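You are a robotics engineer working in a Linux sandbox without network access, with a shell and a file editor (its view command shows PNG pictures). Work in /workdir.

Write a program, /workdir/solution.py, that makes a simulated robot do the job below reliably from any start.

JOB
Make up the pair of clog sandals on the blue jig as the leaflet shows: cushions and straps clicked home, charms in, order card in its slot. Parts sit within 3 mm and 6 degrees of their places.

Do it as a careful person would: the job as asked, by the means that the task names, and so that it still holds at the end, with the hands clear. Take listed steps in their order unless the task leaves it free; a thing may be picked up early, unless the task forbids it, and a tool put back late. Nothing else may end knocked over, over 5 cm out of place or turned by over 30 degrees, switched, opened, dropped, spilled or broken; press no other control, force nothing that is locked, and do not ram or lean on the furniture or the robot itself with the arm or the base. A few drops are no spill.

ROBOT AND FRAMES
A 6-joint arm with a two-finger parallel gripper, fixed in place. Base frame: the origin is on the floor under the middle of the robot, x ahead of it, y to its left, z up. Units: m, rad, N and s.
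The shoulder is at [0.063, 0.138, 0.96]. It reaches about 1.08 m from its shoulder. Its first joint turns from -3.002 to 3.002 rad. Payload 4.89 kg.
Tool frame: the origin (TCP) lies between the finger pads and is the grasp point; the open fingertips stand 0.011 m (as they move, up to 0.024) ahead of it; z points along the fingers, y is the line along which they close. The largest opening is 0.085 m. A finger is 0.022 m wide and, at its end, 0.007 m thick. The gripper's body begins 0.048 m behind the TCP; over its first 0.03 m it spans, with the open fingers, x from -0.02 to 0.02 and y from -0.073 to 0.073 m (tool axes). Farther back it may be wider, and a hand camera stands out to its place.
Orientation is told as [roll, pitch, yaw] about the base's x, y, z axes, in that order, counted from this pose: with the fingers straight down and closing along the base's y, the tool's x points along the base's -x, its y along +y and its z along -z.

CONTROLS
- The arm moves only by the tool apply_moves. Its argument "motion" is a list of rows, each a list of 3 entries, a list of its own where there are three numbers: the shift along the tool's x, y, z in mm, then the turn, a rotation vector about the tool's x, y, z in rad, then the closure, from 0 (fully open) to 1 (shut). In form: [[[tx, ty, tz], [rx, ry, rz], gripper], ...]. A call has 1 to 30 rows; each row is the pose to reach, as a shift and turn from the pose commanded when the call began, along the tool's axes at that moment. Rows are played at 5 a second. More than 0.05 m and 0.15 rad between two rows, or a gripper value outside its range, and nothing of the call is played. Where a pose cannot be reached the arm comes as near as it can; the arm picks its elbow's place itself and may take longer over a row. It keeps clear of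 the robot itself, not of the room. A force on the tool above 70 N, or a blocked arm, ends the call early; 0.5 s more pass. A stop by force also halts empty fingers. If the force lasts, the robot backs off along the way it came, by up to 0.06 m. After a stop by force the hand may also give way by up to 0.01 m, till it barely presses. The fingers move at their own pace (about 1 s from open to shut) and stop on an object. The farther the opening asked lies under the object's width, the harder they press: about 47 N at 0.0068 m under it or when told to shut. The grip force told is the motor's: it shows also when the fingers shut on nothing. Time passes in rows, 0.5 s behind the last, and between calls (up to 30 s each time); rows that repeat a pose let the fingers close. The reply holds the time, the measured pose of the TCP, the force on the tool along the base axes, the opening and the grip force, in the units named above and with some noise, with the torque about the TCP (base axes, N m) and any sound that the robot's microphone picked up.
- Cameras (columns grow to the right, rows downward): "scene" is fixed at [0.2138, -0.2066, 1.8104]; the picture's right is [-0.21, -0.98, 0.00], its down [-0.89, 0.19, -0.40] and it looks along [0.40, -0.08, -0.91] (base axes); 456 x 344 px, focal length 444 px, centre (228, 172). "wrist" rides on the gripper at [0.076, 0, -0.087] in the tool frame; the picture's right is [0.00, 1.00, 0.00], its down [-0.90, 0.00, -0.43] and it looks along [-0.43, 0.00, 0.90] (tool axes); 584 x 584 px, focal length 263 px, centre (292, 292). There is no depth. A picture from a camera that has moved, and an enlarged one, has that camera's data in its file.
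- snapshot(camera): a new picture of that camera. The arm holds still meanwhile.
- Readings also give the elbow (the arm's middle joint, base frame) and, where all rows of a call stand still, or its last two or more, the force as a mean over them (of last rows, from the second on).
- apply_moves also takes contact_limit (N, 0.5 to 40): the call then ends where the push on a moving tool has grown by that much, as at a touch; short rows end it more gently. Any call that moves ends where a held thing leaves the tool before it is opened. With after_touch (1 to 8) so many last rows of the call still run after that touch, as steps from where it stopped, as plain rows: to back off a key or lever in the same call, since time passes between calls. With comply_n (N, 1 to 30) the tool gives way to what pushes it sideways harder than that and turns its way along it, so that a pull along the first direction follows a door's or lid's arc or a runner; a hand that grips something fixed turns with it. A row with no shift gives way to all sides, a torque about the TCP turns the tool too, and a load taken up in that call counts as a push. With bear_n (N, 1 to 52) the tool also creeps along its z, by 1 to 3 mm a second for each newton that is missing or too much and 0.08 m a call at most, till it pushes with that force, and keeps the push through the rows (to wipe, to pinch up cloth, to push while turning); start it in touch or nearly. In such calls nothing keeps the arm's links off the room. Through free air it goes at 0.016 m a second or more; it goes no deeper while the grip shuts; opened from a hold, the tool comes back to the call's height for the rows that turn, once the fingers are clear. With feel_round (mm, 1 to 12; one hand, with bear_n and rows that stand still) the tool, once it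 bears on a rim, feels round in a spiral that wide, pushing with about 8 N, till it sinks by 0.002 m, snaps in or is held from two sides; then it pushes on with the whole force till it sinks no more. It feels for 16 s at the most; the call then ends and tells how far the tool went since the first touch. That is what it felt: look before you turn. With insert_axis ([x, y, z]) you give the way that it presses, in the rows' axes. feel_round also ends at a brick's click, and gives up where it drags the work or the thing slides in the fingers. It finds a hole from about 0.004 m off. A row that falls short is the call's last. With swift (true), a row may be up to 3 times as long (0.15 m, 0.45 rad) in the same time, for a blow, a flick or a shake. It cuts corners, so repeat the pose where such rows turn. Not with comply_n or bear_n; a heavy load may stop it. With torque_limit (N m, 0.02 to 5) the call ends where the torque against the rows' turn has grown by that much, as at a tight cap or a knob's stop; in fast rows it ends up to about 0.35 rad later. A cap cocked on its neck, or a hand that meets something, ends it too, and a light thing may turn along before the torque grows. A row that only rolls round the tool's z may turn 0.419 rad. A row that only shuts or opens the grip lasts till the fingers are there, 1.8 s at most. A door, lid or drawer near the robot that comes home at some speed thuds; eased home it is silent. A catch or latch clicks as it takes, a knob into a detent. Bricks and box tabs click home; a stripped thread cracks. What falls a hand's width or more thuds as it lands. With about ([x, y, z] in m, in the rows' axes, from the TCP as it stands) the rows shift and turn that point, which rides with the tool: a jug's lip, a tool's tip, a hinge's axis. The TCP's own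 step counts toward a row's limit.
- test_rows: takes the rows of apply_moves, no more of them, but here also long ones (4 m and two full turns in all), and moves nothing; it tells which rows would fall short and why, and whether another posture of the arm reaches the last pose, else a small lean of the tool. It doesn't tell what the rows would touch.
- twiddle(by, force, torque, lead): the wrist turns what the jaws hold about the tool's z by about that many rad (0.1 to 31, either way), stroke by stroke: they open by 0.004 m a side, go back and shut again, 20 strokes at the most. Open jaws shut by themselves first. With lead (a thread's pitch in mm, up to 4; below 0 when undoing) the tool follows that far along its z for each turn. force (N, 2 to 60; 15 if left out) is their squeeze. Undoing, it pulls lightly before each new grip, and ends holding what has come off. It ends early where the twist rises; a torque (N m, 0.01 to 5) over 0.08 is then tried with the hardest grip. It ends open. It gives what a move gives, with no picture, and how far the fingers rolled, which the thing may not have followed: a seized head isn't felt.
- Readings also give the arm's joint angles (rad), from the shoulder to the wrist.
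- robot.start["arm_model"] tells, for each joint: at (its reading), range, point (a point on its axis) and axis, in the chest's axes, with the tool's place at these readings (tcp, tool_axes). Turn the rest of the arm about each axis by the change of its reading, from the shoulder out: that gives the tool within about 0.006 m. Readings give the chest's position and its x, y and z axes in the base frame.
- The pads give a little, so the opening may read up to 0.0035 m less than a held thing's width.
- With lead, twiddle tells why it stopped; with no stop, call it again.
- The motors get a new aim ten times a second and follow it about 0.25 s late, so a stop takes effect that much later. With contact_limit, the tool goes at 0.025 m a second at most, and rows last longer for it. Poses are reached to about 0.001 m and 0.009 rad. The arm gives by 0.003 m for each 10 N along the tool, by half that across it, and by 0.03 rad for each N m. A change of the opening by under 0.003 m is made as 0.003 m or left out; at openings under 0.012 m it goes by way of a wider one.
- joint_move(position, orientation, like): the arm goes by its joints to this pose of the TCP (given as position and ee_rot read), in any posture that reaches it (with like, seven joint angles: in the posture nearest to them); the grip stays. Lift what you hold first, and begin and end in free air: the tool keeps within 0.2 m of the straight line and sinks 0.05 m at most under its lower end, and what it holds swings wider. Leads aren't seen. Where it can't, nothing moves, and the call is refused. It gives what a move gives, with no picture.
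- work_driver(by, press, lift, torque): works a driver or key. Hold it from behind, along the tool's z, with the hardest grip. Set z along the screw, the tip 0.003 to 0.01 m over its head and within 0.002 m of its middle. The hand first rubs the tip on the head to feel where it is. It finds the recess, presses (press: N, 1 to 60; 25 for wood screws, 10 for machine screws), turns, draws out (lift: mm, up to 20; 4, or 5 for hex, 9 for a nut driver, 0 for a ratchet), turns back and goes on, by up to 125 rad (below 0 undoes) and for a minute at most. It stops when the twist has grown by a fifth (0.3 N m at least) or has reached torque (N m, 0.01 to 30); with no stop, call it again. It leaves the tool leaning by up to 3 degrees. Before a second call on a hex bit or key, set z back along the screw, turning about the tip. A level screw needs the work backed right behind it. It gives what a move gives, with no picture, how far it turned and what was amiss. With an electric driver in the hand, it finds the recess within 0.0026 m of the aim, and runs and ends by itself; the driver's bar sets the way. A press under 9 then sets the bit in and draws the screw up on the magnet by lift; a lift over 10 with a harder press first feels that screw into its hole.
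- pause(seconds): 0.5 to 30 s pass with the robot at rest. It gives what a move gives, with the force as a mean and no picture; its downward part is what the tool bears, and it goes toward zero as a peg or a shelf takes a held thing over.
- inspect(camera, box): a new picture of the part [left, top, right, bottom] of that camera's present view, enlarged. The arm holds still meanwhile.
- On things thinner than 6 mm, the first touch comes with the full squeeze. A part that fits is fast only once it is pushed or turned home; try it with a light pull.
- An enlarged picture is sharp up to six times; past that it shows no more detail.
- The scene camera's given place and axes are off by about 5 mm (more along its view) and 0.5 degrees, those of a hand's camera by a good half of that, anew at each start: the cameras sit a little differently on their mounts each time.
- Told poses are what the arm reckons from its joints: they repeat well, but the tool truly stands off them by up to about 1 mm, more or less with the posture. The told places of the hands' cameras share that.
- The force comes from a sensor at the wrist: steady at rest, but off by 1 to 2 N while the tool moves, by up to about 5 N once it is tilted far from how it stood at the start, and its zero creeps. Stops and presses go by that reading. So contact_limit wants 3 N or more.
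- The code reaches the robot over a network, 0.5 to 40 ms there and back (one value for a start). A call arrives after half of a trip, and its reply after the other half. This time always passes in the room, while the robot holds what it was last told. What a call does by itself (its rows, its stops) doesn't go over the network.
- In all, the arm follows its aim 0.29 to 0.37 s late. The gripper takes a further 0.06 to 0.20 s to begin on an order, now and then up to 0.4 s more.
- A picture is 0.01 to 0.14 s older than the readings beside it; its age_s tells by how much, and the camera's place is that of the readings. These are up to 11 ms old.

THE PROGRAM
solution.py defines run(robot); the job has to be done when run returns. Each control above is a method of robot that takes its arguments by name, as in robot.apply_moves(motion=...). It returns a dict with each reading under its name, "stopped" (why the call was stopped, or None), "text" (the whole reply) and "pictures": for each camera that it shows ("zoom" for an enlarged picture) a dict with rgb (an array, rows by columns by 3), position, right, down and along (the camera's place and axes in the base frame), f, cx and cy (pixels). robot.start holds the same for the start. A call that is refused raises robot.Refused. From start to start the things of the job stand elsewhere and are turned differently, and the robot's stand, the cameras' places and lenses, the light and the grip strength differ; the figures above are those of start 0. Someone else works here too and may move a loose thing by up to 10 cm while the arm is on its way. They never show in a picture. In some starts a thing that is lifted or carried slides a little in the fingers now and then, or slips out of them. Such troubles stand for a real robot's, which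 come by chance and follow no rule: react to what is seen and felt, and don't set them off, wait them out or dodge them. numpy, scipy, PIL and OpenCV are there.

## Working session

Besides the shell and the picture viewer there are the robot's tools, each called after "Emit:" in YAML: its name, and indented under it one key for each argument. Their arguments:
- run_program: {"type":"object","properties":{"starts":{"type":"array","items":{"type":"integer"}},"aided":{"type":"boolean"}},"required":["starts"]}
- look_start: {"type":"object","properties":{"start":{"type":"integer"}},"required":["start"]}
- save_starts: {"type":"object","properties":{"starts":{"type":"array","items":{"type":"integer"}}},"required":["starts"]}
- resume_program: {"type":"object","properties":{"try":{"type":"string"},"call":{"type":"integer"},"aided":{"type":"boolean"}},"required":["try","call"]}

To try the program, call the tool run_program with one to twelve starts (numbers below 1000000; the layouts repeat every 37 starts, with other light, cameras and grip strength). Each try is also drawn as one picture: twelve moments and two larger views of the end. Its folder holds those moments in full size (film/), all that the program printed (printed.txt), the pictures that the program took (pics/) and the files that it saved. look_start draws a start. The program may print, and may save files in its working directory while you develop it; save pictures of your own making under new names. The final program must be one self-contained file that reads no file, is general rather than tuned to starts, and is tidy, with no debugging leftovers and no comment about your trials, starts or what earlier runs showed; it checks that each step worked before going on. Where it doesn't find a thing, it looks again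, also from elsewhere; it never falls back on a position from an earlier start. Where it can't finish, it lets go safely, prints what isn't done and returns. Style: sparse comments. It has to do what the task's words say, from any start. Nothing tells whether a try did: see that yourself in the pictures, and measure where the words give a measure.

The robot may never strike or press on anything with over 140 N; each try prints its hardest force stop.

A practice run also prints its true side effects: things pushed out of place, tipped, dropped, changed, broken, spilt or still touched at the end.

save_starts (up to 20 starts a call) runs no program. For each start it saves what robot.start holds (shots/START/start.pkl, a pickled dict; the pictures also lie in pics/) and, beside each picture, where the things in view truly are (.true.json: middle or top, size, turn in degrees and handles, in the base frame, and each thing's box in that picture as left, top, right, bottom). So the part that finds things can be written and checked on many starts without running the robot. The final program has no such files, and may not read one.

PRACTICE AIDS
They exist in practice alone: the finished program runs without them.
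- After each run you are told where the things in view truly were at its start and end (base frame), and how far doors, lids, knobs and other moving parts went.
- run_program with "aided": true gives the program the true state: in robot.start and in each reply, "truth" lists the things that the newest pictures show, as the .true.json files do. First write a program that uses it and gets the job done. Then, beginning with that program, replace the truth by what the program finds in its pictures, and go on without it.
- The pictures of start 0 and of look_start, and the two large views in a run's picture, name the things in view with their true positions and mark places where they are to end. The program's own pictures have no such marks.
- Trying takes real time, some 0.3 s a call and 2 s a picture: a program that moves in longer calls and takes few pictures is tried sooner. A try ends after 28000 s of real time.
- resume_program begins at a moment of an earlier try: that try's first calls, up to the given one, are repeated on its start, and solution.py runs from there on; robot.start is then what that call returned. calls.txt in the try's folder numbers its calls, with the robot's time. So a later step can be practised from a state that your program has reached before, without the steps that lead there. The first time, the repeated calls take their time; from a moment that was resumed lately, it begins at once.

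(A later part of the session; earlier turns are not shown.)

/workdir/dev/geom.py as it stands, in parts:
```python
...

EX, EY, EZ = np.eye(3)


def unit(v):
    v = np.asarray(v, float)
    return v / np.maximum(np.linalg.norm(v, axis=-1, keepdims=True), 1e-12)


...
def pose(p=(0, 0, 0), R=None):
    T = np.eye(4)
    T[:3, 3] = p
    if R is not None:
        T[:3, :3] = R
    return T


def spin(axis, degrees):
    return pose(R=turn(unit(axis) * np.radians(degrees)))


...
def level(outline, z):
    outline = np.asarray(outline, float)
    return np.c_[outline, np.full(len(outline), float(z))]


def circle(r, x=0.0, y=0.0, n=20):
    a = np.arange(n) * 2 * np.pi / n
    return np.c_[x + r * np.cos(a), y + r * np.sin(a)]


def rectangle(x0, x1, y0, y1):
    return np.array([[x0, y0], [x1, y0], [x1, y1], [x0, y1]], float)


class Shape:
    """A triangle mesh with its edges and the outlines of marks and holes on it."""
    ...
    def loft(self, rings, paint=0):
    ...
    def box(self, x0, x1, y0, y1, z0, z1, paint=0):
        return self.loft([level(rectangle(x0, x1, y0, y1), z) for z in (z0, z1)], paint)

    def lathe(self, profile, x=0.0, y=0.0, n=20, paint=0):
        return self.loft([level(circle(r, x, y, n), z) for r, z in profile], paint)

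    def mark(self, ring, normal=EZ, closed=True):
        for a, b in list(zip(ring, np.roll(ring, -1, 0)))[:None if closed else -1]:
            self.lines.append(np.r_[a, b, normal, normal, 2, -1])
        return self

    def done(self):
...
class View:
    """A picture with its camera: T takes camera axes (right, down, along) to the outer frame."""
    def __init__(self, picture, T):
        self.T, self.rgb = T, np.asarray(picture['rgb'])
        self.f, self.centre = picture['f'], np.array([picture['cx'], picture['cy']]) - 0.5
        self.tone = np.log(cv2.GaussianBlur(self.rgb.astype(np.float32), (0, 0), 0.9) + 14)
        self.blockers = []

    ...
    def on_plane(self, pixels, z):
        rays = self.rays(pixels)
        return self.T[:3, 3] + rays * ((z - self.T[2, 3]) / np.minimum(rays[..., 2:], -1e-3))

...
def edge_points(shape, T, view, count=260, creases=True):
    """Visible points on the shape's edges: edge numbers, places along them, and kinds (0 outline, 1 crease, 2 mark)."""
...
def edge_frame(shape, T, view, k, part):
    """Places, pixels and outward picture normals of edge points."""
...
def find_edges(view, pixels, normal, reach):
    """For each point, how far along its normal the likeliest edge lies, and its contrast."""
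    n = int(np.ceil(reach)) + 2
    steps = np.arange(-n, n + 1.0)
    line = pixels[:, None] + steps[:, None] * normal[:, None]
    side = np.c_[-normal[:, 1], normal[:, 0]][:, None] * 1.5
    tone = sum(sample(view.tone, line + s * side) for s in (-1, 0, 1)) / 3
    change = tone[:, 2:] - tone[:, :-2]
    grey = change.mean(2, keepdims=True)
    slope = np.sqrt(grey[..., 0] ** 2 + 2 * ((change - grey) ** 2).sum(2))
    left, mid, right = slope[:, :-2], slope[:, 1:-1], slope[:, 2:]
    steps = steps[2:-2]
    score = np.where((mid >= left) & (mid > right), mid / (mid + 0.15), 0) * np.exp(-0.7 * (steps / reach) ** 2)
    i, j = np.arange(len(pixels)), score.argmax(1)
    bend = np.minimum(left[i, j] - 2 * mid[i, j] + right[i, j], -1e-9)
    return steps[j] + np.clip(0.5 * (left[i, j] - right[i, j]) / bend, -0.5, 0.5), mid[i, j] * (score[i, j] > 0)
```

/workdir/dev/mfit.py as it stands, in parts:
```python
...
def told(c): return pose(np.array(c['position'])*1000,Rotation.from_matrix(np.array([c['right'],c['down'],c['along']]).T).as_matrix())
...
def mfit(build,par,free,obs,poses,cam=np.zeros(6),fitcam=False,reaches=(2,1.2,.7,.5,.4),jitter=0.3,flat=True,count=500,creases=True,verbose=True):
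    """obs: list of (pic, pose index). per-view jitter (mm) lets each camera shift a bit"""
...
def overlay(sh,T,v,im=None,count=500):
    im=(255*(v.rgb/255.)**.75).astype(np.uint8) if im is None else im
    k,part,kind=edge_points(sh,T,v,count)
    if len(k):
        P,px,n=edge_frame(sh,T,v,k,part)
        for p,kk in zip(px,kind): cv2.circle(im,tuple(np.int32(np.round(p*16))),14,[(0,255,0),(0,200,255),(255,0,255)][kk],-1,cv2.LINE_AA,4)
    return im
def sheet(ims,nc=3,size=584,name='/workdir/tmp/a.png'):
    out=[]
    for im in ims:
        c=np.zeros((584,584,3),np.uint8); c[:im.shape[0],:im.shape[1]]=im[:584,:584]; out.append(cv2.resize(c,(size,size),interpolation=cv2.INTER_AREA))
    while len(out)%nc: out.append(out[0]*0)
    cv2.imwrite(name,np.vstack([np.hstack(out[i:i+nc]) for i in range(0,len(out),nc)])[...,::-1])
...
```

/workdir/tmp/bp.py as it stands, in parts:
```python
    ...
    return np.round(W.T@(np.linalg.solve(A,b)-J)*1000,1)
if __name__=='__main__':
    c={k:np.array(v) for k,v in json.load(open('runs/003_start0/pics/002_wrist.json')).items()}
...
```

View /workdir/tmp/a.png

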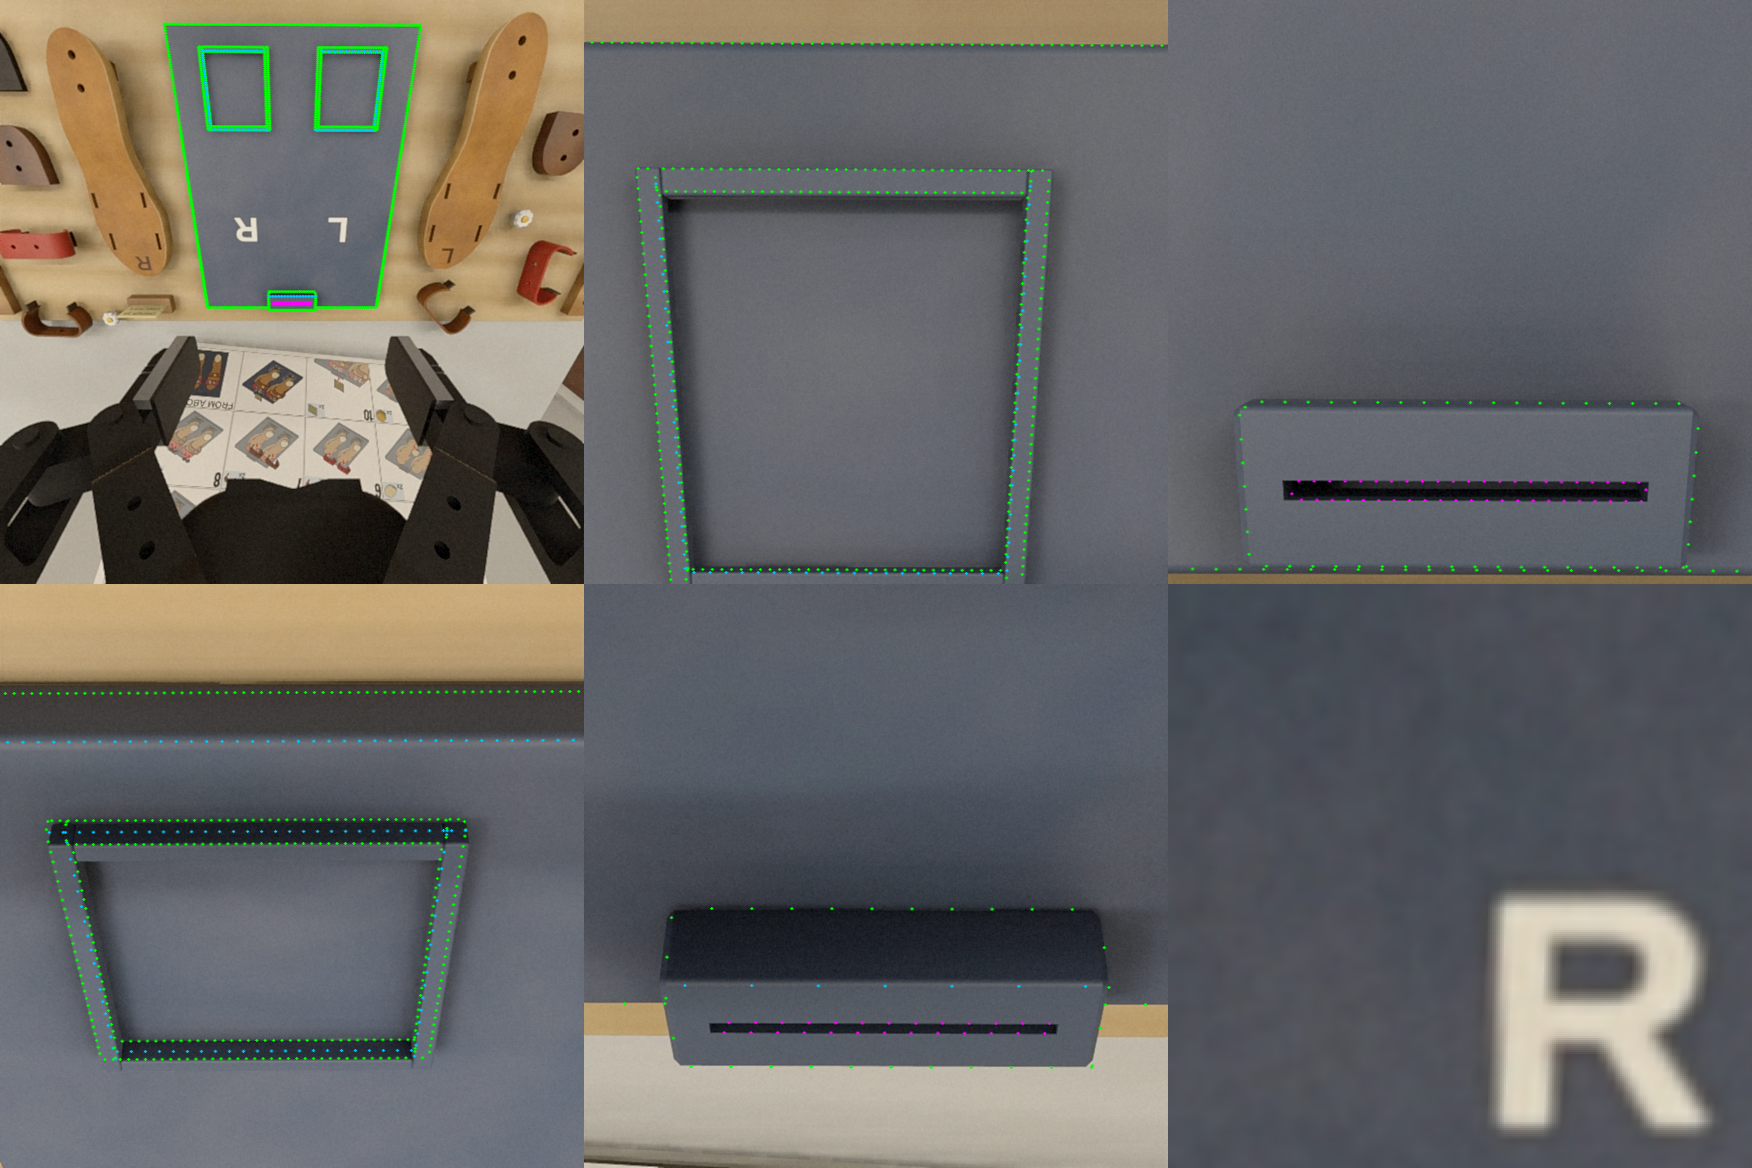

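```bash
cd /workdir; cat > tmp/fjig.py <<'E'
import sys; sys.path.insert(0,'dev')
from mfit import *
S=pickle.load(open('runs/006_start0/shots.pkl','rb'))
def jig(p):
    b=p['b'];L,W,H=p['L'],p['W'],p['H']
    s=Shape().loft([level(rectangle(-L+i,L-i,-W+i,W-i),z) for i,z in((b,0),(0,b),(0,H-b),(b,H))])
    if p['rims']:
      for y in(-p['py'],p['py']):
        x0,x1,w,t=p['px0'],p['px1'],p['pw'],p['t']; r=H+p['rim']
        s.box(x0-t,x1+t,y-w-t,y-w,H,r).box(x0-t,x1+t,y+w,y+w+t,H,r).box(x0-t,x0,y-w,y+w,H,r).box(x1,x1+t,y-w,y+w,H,r)
    s.box(p['sx']-p['bl'],p['sx']+p['bl'],-p['bw'],p['bw'],H,p['sh'])
    s.mark(level(rectangle(p['sx']-p['st'],p['sx']+p['st'],-p['sw'],p['sw']),p['sh']))
    a0,a1,a2=p['l0'],p['l1'],p['l2']
    s.mark(level([(a0,p['Ly0']),(a2,p['Ly0']),(a2,p['Ly1']),(a1,p['Ly1']),(a1,p['Ly2']),(a0,p['Ly2'])],H+p['dz']))
    s.mark(level([(a0+12,p['Ry1']),(a0,p['Ry1']),(a0,p['Ry0']),(a2,p['Ry0']),(a2,p['Ry0']-14)],H+p['dz']),closed=False)
    return s.done()
par=dict(b=.6,rims=0,L=149.5,W=119.5,H=12,py=56,px0=-129,px1=-69,pw=28.7,t=4,rim=4,sx=135,bl=11.5,bw=32,sh=26,st=1.3,sw=25.5,l0=23,l1=28,l2=53,Ly0=66,Ly1=60,Ly2=44,Ry0=-43.5,Ry1=-49.5,dz=0)
_,T,cam=pickle.load(open('tmp/jig.pkl','rb')); T[2,3]=749
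obs=[(S[i][1],0) for i in range(14) if i!=3]
par,ps,cam,V=mfit(jig,par,[k for k in par if k not in('b','dz','rims','py','px0','px1','pw','t','rim')],obs,[T],cam,fitcam=True,reaches=(3,2,1.2,.7,.5),jitter=0.5,count=900)
par['rims']=1
par,ps,cam,V=mfit(jig,par,[k for k in par if k not in('b','dz','rims')],obs,ps,cam,fitcam=True,reaches=(1.2,.9,.7,.5,.5),jitter=0.5,count=1500)
pickle.dump((par,ps[0],cam),open('tmp/jig2.pkl','wb'))
sh=jig(par)
sheet([overlay(sh,ps[0],V[i],count=1500) for i in(5,9,11)])
E
time python3 tmp/fjig.py
```

```text
med resid mm [0.109 0.105 0.15  0.089 0.13  0.129 0.204 0.013 0.028 0.072 0.077 0.049
 0.046] jit [0.47 0.18 0.14 0.09 0.38 0.3  0.39 0.18 0.2  0.06 0.1  0.2  0.24]
{'L': 149.53, 'W': 119.43, 'H': 14.51, 'sx': 134.87, 'bl': 10.48, 'bw': 31.55, 'sh': 28.68, 'st': 1.28, 'sw': 25.81, 'l0': 25.05, 'l1': 31.24, 'l2': 55.53, 'Ly0': 67.18, 'Ly1': 59.46, 'Ly2': 43.79, 'Ry0': -43.46, 'Ry1': -50.75}
cam [-0.008, 0.138, -0.162, -0.102, -0.025, -0.009]
pose [ 636.67 -288.82  749.12] [  0.    -0.   -45.13]
med resid mm [0.171 0.212 0.2   0.142 0.263 0.17  0.24  0.055 0.037 0.086 0.08  0.042
 0.043] jit [0.47 0.25 0.15 0.15 0.57 0.32 0.75 0.51 0.22 0.66 0.34 0.71 0.52]
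{'L': 149.13, 'W': 119.06, 'H': 14.06, 'py': 56.3, 'px0': -129.01, 'px1': -68.56, 'pw': 29.28, 't': 3.07, 'rim': 4.39, 'sx': 134.6, 'bl': 10.46, 'bw': 31.4, 'sh': 28.06, 'st': 1.28, 'sw': 25.58, 'l0': 25.02, 'l1': 31.08, 'l2': 55.27, 'Ly0': 66.94, 'Ly1': 59.27, 'Ly2': 43.66, 'Ry0': -43.36, 'Ry1': -50.54}
cam [-0.14, -1.308, 2.787, -0.102, -0.001, -0.043]
pose [ 636.61 -288.81  747.32] [  0.   -0.  -45.1]
real	0m22.297s
user	0m34.447s
sys	0m0.426s
```

View /workdir/tmp/a.png

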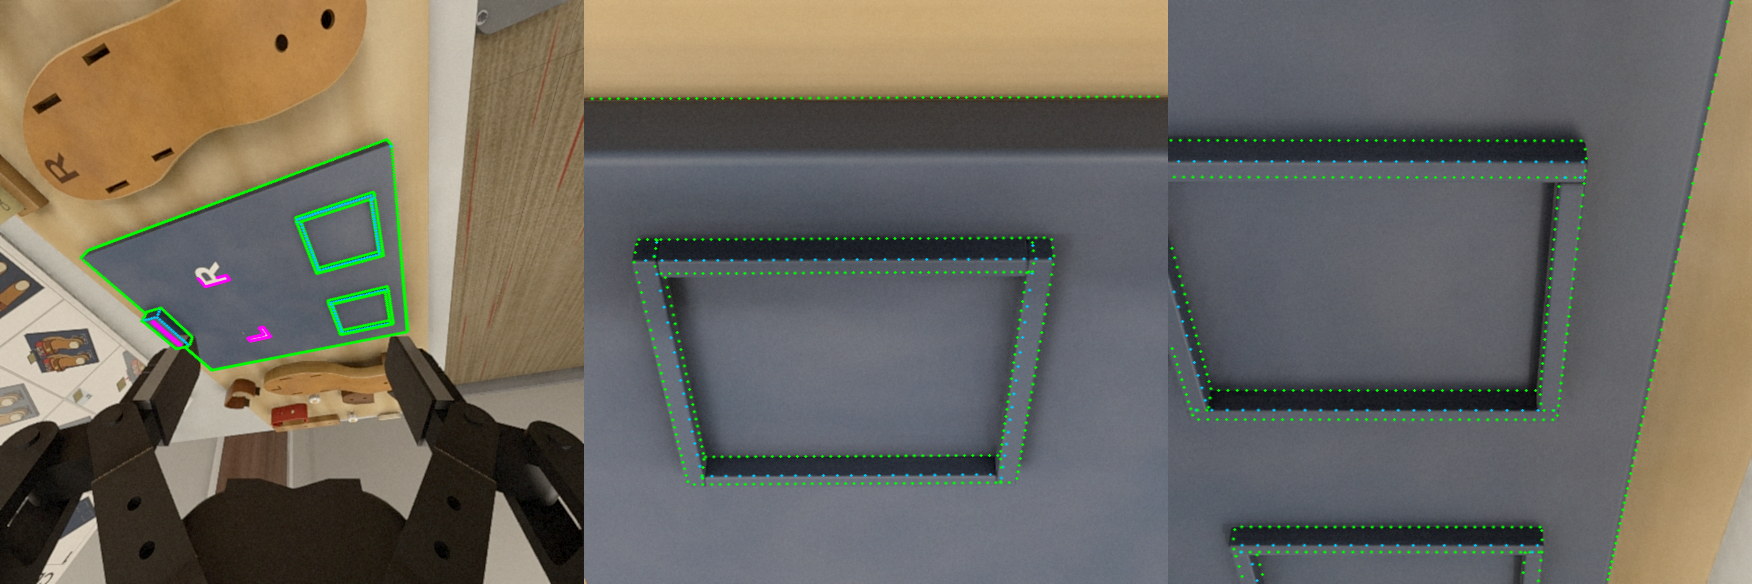

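```bash
cd /workdir; python3 - <<'E'
import re
s=open('dev/geom.py').read()
s=s.replace("self.tone = np.log(cv2.GaussianBlur(self.rgb.astype(np.float32), (0, 0), 0.9) + 14)","self.tone = cv2.GaussianBlur((self.rgb.astype(np.float32) / 255) ** GAMMA, (0, 0), 0.9)")
s=s.replace("EX, EY, EZ = np.eye(3)\n","EX, EY, EZ = np.eye(3)\nGAMMA = 1.0\n")
old=s[s.index("    change = tone[:, 2:] - tone[:, :-2]"):s.index("    left, mid, right = slope")]
new='''    change = tone[:, 2:] - tone[:, :-2]
    grey = change.mean(2, keepdims=True)
    slope = np.sqrt(grey[..., 0] ** 2 + 2 * ((change - grey) ** 2).sum(2))
    light = (tone[:, 4:] + tone[:, :-4]).mean(2) / 2 + 0.05
'''
s=s.replace(old,new)
s=s.replace("score = np.where((mid >= left) & (mid > right), mid / (mid + 0.15), 0)","contrast = np.where((mid >= left) & (mid > right), mid / light, 0)\n    score = contrast / (contrast + 0.15)")
s=s.replace("mid[i, j] * (score[i, j] > 0)","contrast[i, j]")
open('dev/geom.py','w').write(s)
s=open('tmp/fjig.py').read()
s=s[:s.index("par,ps,cam,V=mfit")]+'''
import geom
par.update({'L': 150, 'W': 120, 'H': 15, 'sx': 135, 'bl': 10.48, 'bw': 31.55, 'sh': 29, 'st': 1.28, 'sw': 25.81, 'l0': 25.05, 'l1': 31.24, 'l2': 55.53, 'Ly0': 67.18, 'Ly1': 59.46, 'Ly2': 43.79, 'Ry0': -43.46, 'Ry1': -50.75,'py':56.5,'px0':-129.3,'px1':-69.3,'pw':29,'t':4,'b':.4})
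T=pose([636.67,-288.82,749.1])@spin(EZ,-45.1)
for g in(2.2,1.5,1):
    geom.GAMMA=g
    p2,ps,cam,V=mfit(jig,par,[k for k in par if k not in('b','dz','rims','py','px0','px1','pw','t','rim')],obs,[T],fitcam=True,reaches=(1.2,.7,.5),jitter=0.5,count=900)
p2['rims']=1
p2,ps,cam,V=mfit(jig,p2,['py','px0','px1','pw','t','rim','H'],obs[7:],ps,cam,reaches=(.7,.5,.3),jitter=0.2,count=2000)
'''
open('tmp/fjig.py','w').write(s)
E
python3 tmp/fjig.py
```

```text
med resid mm [0.122 0.129 0.108 0.077 0.129 0.113 0.155 0.014 0.028 0.037 0.077 0.027
 0.025] jit [0.32 0.32 0.13 0.13 0.3  0.46 0.54 0.   0.14 0.12 0.1  0.12 0.01]
{'L': 149.63, 'W': 119.65, 'H': 14.48, 'sx': 134.93, 'bl': 10.79, 'bw': 31.87, 'sh': 28.56, 'st': 1.38, 'sw': 25.67, 'l0': 25.48, 'l1': 30.56, 'l2': 54.64, 'Ly0': 66.41, 'Ly1': 59.88, 'Ly2': 44.17, 'Ry0': -43.99, 'Ry1': -50.26}
cam [-0.193, 0.103, 0.839, 0.039, 0.084, -0.211]
pose [ 636.76 -288.71  748.68] [  0.  -0. -45.]
med resid mm [0.115 0.118 0.11  0.073 0.136 0.109 0.145 0.013 0.023 0.045 0.092 0.031
 0.03 ] jit [0.35 0.29 0.11 0.12 0.33 0.41 0.53 0.06 0.13 0.08 0.06 0.15 0.11]
{'L': 149.57, 'W': 119.55, 'H': 14.45, 'sx': 134.91, 'bl': 10.72, 'bw': 31.86, 'sh': 28.48, 'st': 1.36, 'sw': 25.66, 'l0': 25.37, 'l1': 30.68, 'l2': 54.8, 'Ly0': 66.56, 'Ly1': 59.77, 'Ly2': 44.08, 'Ry0': -43.86, 'Ry1': -50.34}
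cam [-0.188, 0.067, 0.753, 0.01, 0.073, -0.187]
pose [ 636.75 -288.73  748.77] [  0.    -0.   -45.01]
med resid mm [0.106 0.121 0.109 0.077 0.133 0.117 0.159 0.014 0.019 0.054 0.089 0.034
 0.043] jit [0.37 0.25 0.1  0.11 0.34 0.39 0.47 0.09 0.21 0.05 0.1  0.16 0.13]
{'L': 149.55, 'W': 119.51, 'H': 14.42, 'sx': 134.9, 'bl': 10.57, 'bw': 31.87, 'sh': 28.52, 'st': 1.34, 'sw': 25.63, 'l0': 25.31, 'l1': 30.79, 'l2': 54.98, 'Ly0': 66.7, 'Ly1': 59.72, 'Ly2': 44.04, 'Ry0': -43.77, 'Ry1': -50.43}
cam [-0.209, 0.121, 0.503, -0.013, 0.075, -0.169]
pose [ 636.74 -288.74  748.93] [  0.    -0.   -45.02]
med resid mm [0.071 0.038 0.037 0.05  0.066 0.042] jit [0.44 0.11 0.13 0.08 0.35 0.19]
{'py': 56.52, 'px0': -128.62, 'px1': -68.45, 'pw': 28.97, 't': 3.74, 'rim': 4.58, 'H': 14.14}
cam [-0.209, 0.121, 0.503, -0.013, 0.075, -0.169]
pose [ 636.76 -288.59  748.99] [  0.    -0.   -45.04]
```

```bash
cd /workdir; python3 - <<'E'
s=open('dev/geom.py').read()
s=s.replace("GAMMA = 1.0\n","").replace("** GAMMA","** 2")
s=s.replace("light = (tone[:, 4:] + tone[:, :-4]).mean(2) / 2 + 0.05","light = (tone[:, 4:] + tone[:, :-4]).mean(2) + 0.03")
open('dev/geom.py','w').write(s)
E
cat > tmp/fparts.py <<'E'
import sys; sys.path.insert(0,'dev')
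from mfit import *
S=pickle.load(open('runs/006_start0/shots.pkl','rb'))
cam=np.array([-0.2,0.1,0.6,0,0.07,-0.19])
XS=[-29,-27,-24,-20,-15,-9,-2,4,29]
def dout(p):
    xs=np.array(XS)*p['L']/29; w=[p[f'w{i}'] for i in range(7)]+[p['W'],p['W']]
    return np.r_[np.c_[xs,-np.array(w)],np.c_[xs,w][::-1]]
D=dict(L=29,W=28,**{f'w{i}':w for i,w in enumerate([7.3,12,16.5,20.5,24,26.5,27.8])})
def tip(p):
    s=Shape().loft([level(dout(p),z) for z in(0,p['H'])])
    for x in(p['x0'],p['x1']): s.lathe([(p['r'],p['H']),(p['r'],p['zc']),(p['rt'],p['zt'])],x,paint=1)
    return s.done()
def heel(p):
    s=Shape().loft([level(dout(p),z) for z in(0,p['H'])])
    for x in(p['x0'],p['x1']): s.mark(level(circle(p['r'],x),p['H']))
    return s.done()
CX=np.array([25,24,22,19,14,7,0])
def cush(p):
    xs=CX*p['L']/25; w=np.array([p[f'w{i}'] for i in range(7)]); w2=w+[p[f'd{i}'] for i in range(7)]
    h=np.r_[np.c_[xs,w],np.c_[-xs,w2][-2::-1]]; o=np.r_[h,(h*[1,-1])[::-1]]
    return Shape().loft([level(o,0),level(o,p['h']),level(o*p['k'],p['H'])]).done()
def daisy(p):
    a=np.arange(48)*np.pi/24; r=np.tile([p['r0'],p['r1'],p['r2'],p['r3'],p['r2'],p['r1']],8); o=np.c_[np.cos(a),np.sin(a)]*r[:,None]
    s=Shape().loft([level(o,p['z0']),level(o,p['z1']),level(o*p['k'],p['z2'])])
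    s.lathe([(p['ky'],p['z2']),(p['ky2'],p['z3']),(1.5,p['z4'])],paint=1).lathe([(p['st'],0),(p['sr'],p['sz']),(p['sr'],p['z0'])],paint=1)
    return s.done()
def stud(p):
    return Shape().lathe([(p['r'],p['z0']),(p['r'],p['z1']),(p['r2'],p['z2']),(p['r3'],p['z3'])],n=28).lathe([(p['st'],0),(p['sr'],p['sz']),(p['sr'],p['z0'])]).done()
def strap(p):
    n=9; ang=np.radians(np.linspace(90,-p['a'],n)); c=np.array([p['cy'],p['cz']])
    h=np.c_[np.cos(ang)*p['ry'],np.sin(ang)*p['rz']]
    h=c+h+unit(h)*np.array([0]+[p[f'e{i}'] for i in range(1,n)])[:,None]
    path=np.r_[(h*[-1,1])[::-1],h]; t=unit(np.gradient(unit(np.diff(path,axis=0)).cumsum(0).repeat(1,0),axis=0)); d=unit(np.diff(path,axis=0)); t=unit(np.r_[d[:1],d]+np.r_[d,d[-1:]]); nn=np.c_[-t[:,1],t[:,0]]
    D_=p['D']; s=Shape().loft([[(-D_,*o),(D_,*o),(D_,*i),(-D_,*i)] for o,i in zip(path,path-nn*p['t'])])
    for sg in(-1,1): s.box(-p['tx'],p['tx'],sg*p['ty']-p['tt'],sg*p['ty']+p['tt'],0,p['tz'],paint=1)
    for y in([-p['hy'],p['hy']] if p['hy'] else [0]):
        top=p['cz']+p['rz']; s.mark(level(circle(p['hr'],0,y),top)).mark(level(circle(p['hr'],0,y),top-p['t']),-EZ)
    s.path=h
    return s.done()
def P0(x,y,z,yaw): return pose([x,y,z])@spin(EZ,yaw)
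if __name__=='__main__':
  ims=[]
  for w in sys.argv[1:]:
    flat=True
    if w=='tip': b,par,obs,ps=tip,dict(D,H=8,x0=-12,x1=12,r=3,zc=43,rt=1.8,zt=45),[(i,0) for i in(18,19,20)],[P0(329,-413,749,-45)]; fix=['x0']
    if w=='heel': b,par,obs,ps=heel,dict(D,H=16,x0=-12,x1=12,r=3.5),[(i,0) for i in(22,23,24)],[P0(392,-477,749,-45)]; fix=['x0']
    if w=='cush': b,par,obs,ps=cush,dict(L=25,h=7.5,k=.92,H=9,**{f'w{i}':w for i,w in enumerate([4,9,13.5,17,19.5,20.8,21])},**{f'd{i}':0 for i in range(7)}),[(i,0) for i in(26,27,28)],[P0(334,-551,749,161)]; fix=['d6']
    if w=='daisy': b,par,obs,ps=daisy,dict(r0=10.5,r1=10.2,r2=9.6,r3=8.9,z0=8,z1=15,z2=17,k=.82,ky=3.8,ky2=3.6,z3=19,z4=19.6,st=1.5,sr=2.4,sz=2),[(i,0) for i in(30,31,32)],[P0(290,-506,749,131)]; fix=[]
    if w=='stud': b,par,obs,ps=stud,dict(r=9,z0=8,z1=17,r2=7,z2=20,r3=3,z3=21,st=1.5,sr=2.4,sz=2),[(i,0) for i in(34,35,36,37)],[P0(321,-633,749,float(-23+180))@spin(EY,90)@pose([0,0,-10.5])]; fix=[]; flat=False
    if w=='toe': b,par,obs,ps=strap,dict(a=70,cy=22,cz=24,ry=19,rz=16,D=15,t=3,tx=9,ty=28,tt=1.5,tz=11,hy=13.5,hr=2.8,**{f'e{i}':0 for i in range(1,9)}),[(i,0) for i in(42,43,44)]+[(i,1) for i in(54,55,56)],[P0(454.6,-548.2,749,-45),P0(942,-119,764,-125)@spin(EY,-90)@pose([0,0,-20])]; fix=['a','cy','cz','ry']
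    if w=='instep': b,par,obs,ps=strap,dict(a=65,cy=22,cz=29,ry=19,rz=21,D=12,t=3,tx=9,ty=28,tt=1.5,tz=11,hy=0,hr=2.8,**{f'e{i}':0 for i in range(1,9)}),[(i,0) for i in(46,47,48)],[P0(0,0,761,-47)@spin(EY,90)@pose([0,0,-25])]; fix=['a','cy','cz','ry','hy']
    if w=='instep':
        v=View(S[46][1],told(S[46][1])); ps[0][:2,3]=v.on_plane(np.array([584-(868-584),584-(1030-584)]),770)[:2]
    if w=='stud':
        v=View(S[34][1],told(S[34][1])); best=None
        for yaw in range(0,360,15):
            T=P0(321,-633,749,yaw)@spin(EY,90)@pose([0,0,-10.5]); sh=b(par); k,pp,_=edge_points(sh,T,v,200,False); _,px,n=edge_frame(sh,T,v,k,pp); d,g=find_edges(v,px,n,8); sc=np.minimum(g,.3).mean()
            if best is None or sc>best[0]: best=(sc,T)
        ps=[best[1]]
    obs=[(S[i][1],j) for i,j in obs]
    _,ps,_,_=mfit(b,par,[],obs,ps,cam,reaches=(3,2,1.5,1),flat=flat,verbose=False)
    print('==',w); par,ps,_,V=mfit(b,par,[k for k in par if k not in fix],obs,ps,cam,reaches=(1.2,.8,.5,.4,.3),flat=flat,jitter=.5)
    pickle.dump((par,ps),open(f'tmp/{w}.pkl','wb'))
    sh=b(par); ims+=[overlay(sh,ps[j],v,count=250) for v,(_,j) in zip(V,obs)][:6 if w=='toe' else 3]
    if hasattr(sh,'path'): print(np.round(sh.path,1).tolist())
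  sheet(ims,size=440,nc=3)
E
time python3 tmp/fparts.py tip heel cush
```

```text
== tip
med resid mm [0.034 0.048 0.041] jit [0.37 0.5  0.23]
{'L': 29.45, 'W': 27.59, 'w0': 7.23, 'w1': 11.58, 'w2': 15.74, 'w3': 19.17, 'w4': 22.08, 'w5': 24.83, 'w6': 26.39, 'H': 7.78, 'x1': 12.23, 'r': 3.03, 'zc': 43.36, 'rt': 1.83, 'zt': 45.1}
cam [-0.2, 0.1, 0.6, 0.0, 0.07, -0.19]
pose [ 328.93 -412.52  748.59] [  0.    -0.   -45.02]
== heel
med resid mm [0.044 0.044 0.068] jit [0.34 0.47 0.29]
{'L': 29.46, 'W': 27.25, 'w0': 7.31, 'w1': 11.64, 'w2': 15.76, 'w3': 19.2, 'w4': 22.12, 'w5': 24.84, 'w6': 26.33, 'H': 15.59, 'x1': 12.29, 'r': 3.57}
cam [-0.2, 0.1, 0.6, 0.0, 0.07, -0.19]
pose [ 392.66 -476.17  748.77] [ -0.    -0.   -44.97]
== cush
med resid mm [0.07  0.115 0.099] jit [0.23 0.35 0.33]
{'L': 25.51, 'h': 5.52, 'k': 0.97, 'H': 8.49, 'w0': 2.83, 'w1': 8.55, 'w2': 13.09, 'w3': 16.67, 'w4': 19.59, 'w5': 20.89, 'w6': 21.06, 'd0': -1.18, 'd1': -1.49, 'd2': -0.23, 'd3': -0.17, 'd4': -0.08, 'd5': -0.03}
cam [-0.2, 0.1, 0.6, 0.0, 0.07, -0.19]
pose [ 334.21 -549.39  748.71] [ -0.    0.  161.2]
real	0m16.001s
user	0m26.136s
sys	0m0.240s
```

View /workdir/tmp/a.png

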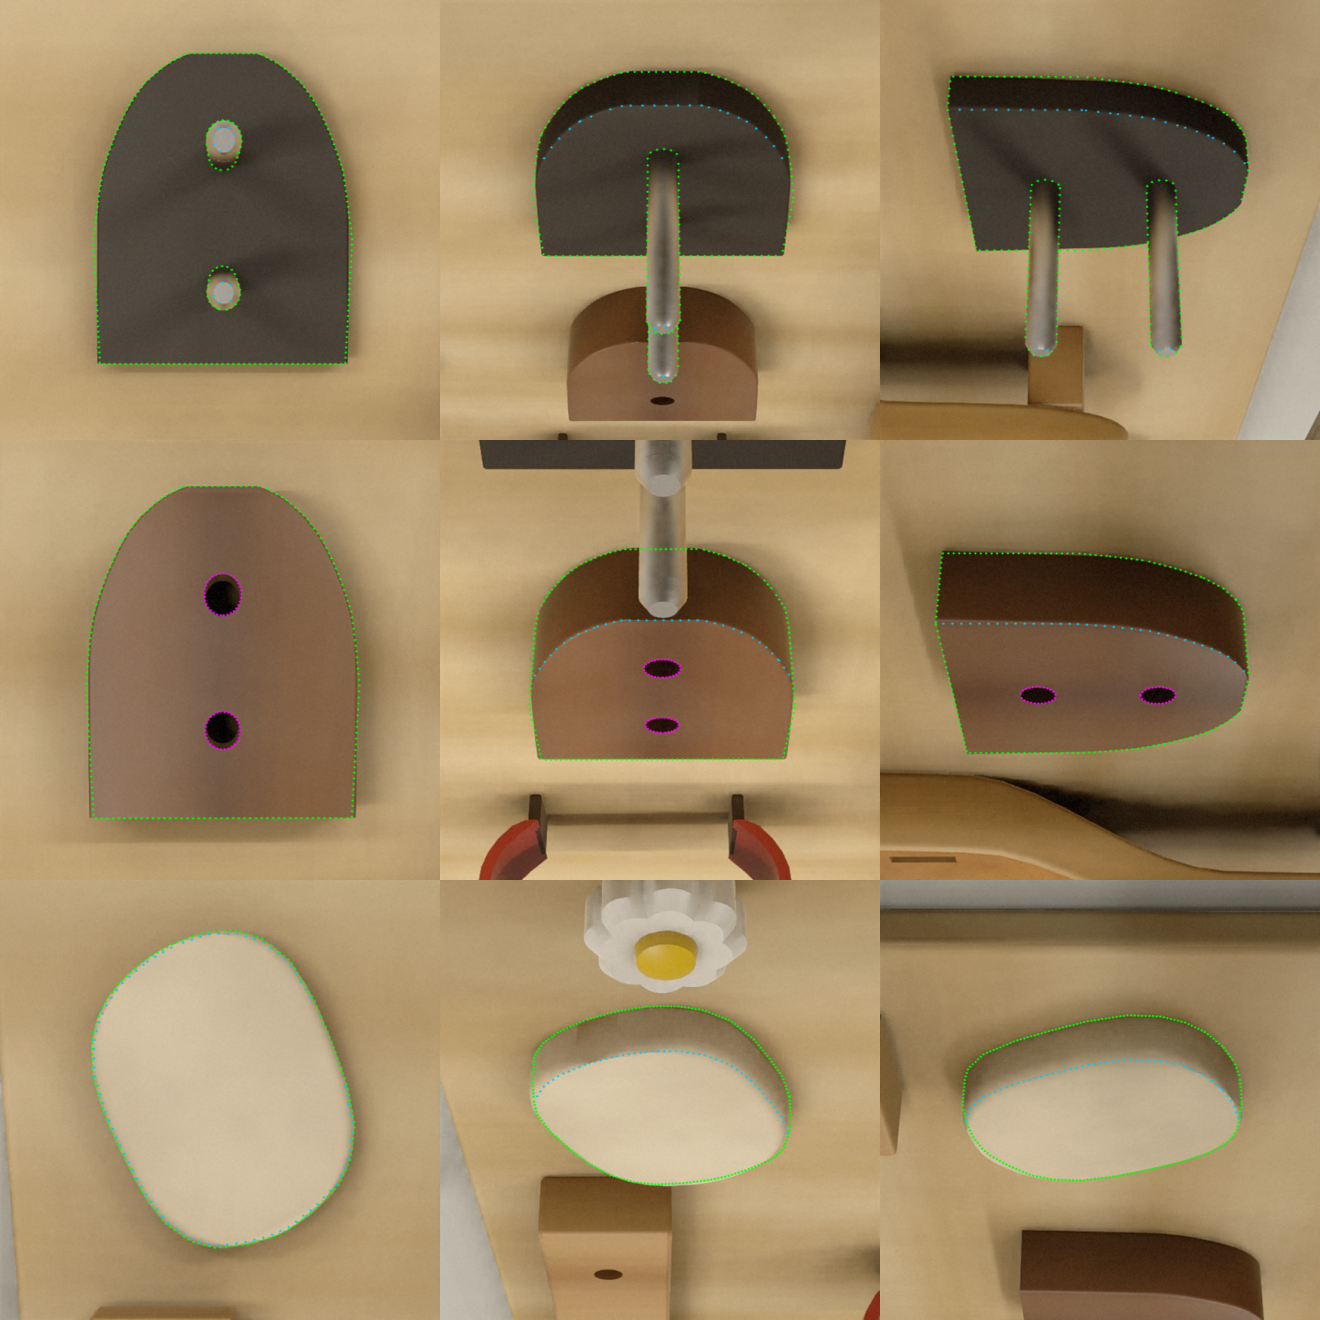

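```bash
cd /workdir; time python3 tmp/fparts.py daisy stud toe instep
```

```text
== daisy
med resid mm [0.02  0.022 0.025] jit [0.27 0.27 0.1 ]
{'r0': 11.06, 'r1': 10.9, 'r2': 10.32, 'r3': 9.56, 'z0': 8.27, 'z1': 15.09, 'z2': 17.13, 'k': 0.82, 'ky': 4.17, 'ky2': 4.05, 'z3': 18.56, 'z4': 19.6, 'st': 1.68, 'sr': 2.69, 'sz': 1.51}
cam [-0.2, 0.1, 0.6, 0.0, 0.07, -0.19]
pose [ 289.98 -505.45  748.85] [ -0.    -0.   130.59]
== stud
med resid mm [0.013 0.018 0.026 0.015] jit [0.51 0.22 0.67 0.66]
{'r': 9.04, 'z0': 8.04, 'z1': 16.18, 'r2': 6.99, 'z2': 19.62, 'r3': 3.03, 'z3': 21.16, 'st': 1.6, 'sr': 2.61, 'sz': 1.55}
cam [-0.2, 0.1, 0.6, 0.0, 0.07, -0.19]
pose [ 317.51 -641.96  748.58] [-54.35  76.46  49.16]
== toe
med resid mm [0.045 0.082 0.037 0.194 0.143 0.181] jit [0.34 0.17 0.35 0.23 0.26 0.33]
{'rz': 15.35, 'D': 15.03, 't': 3.02, 'tx': 9.92, 'ty': 28.08, 'tt': 1.58, 'tz': 10.21, 'hy': 13.55, 'hr': 2.95, 'e1': 0.71, 'e2': 1.73, 'e3': 1.29, 'e4': 0.41, 'e5': -0.37, 'e6': -0.72, 'e7': 0.23, 'e8': 0.39}
cam [-0.2, 0.1, 0.6, 0.0, 0.07, -0.19]
pose [ 454.66 -548.52  749.2 ] [ -0.    -0.   -45.03]
pose [ 929.69 -136.58  764.16] [-92.9  -50.27 -92.9 ]
[[22.0, 39.4], [28.8, 39.1], [35.5, 37.0], [39.6, 32.2], [41.1, 26.7], [40.3, 21.4], [37.8, 16.6], [34.4, 12.1], [28.7, 9.2]]
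== instep
med resid mm [0.057 0.069 0.047] jit [0.51 0.24 0.74]
{'rz': 20.38, 'D': 11.96, 't': 3.2, 'tx': 7.61, 'ty': 28.08, 'tt': 1.64, 'tz': 10.53, 'hr': 3.02, 'e1': 0.87, 'e2': 1.99, 'e3': 1.71, 'e4': 0.53, 'e5': -0.48, 'e6': -0.77, 'e7': -0.19, 'e8': 0.7}
cam [-0.2, 0.1, 0.6, 0.0, 0.07, -0.19]
pose [ 498.17 -630.32  761.21] [ 36.77  84.44 -36.76]
[[22.0, 49.4], [28.6, 49.1], [35.1, 46.5], [39.6, 40.7], [41.1, 33.5], [40.4, 26.6], [38.4, 20.3], [35.2, 14.6], [30.3, 9.9]]
real	0m33.868s
user	0m49.811s
sys	0m0.219s
```

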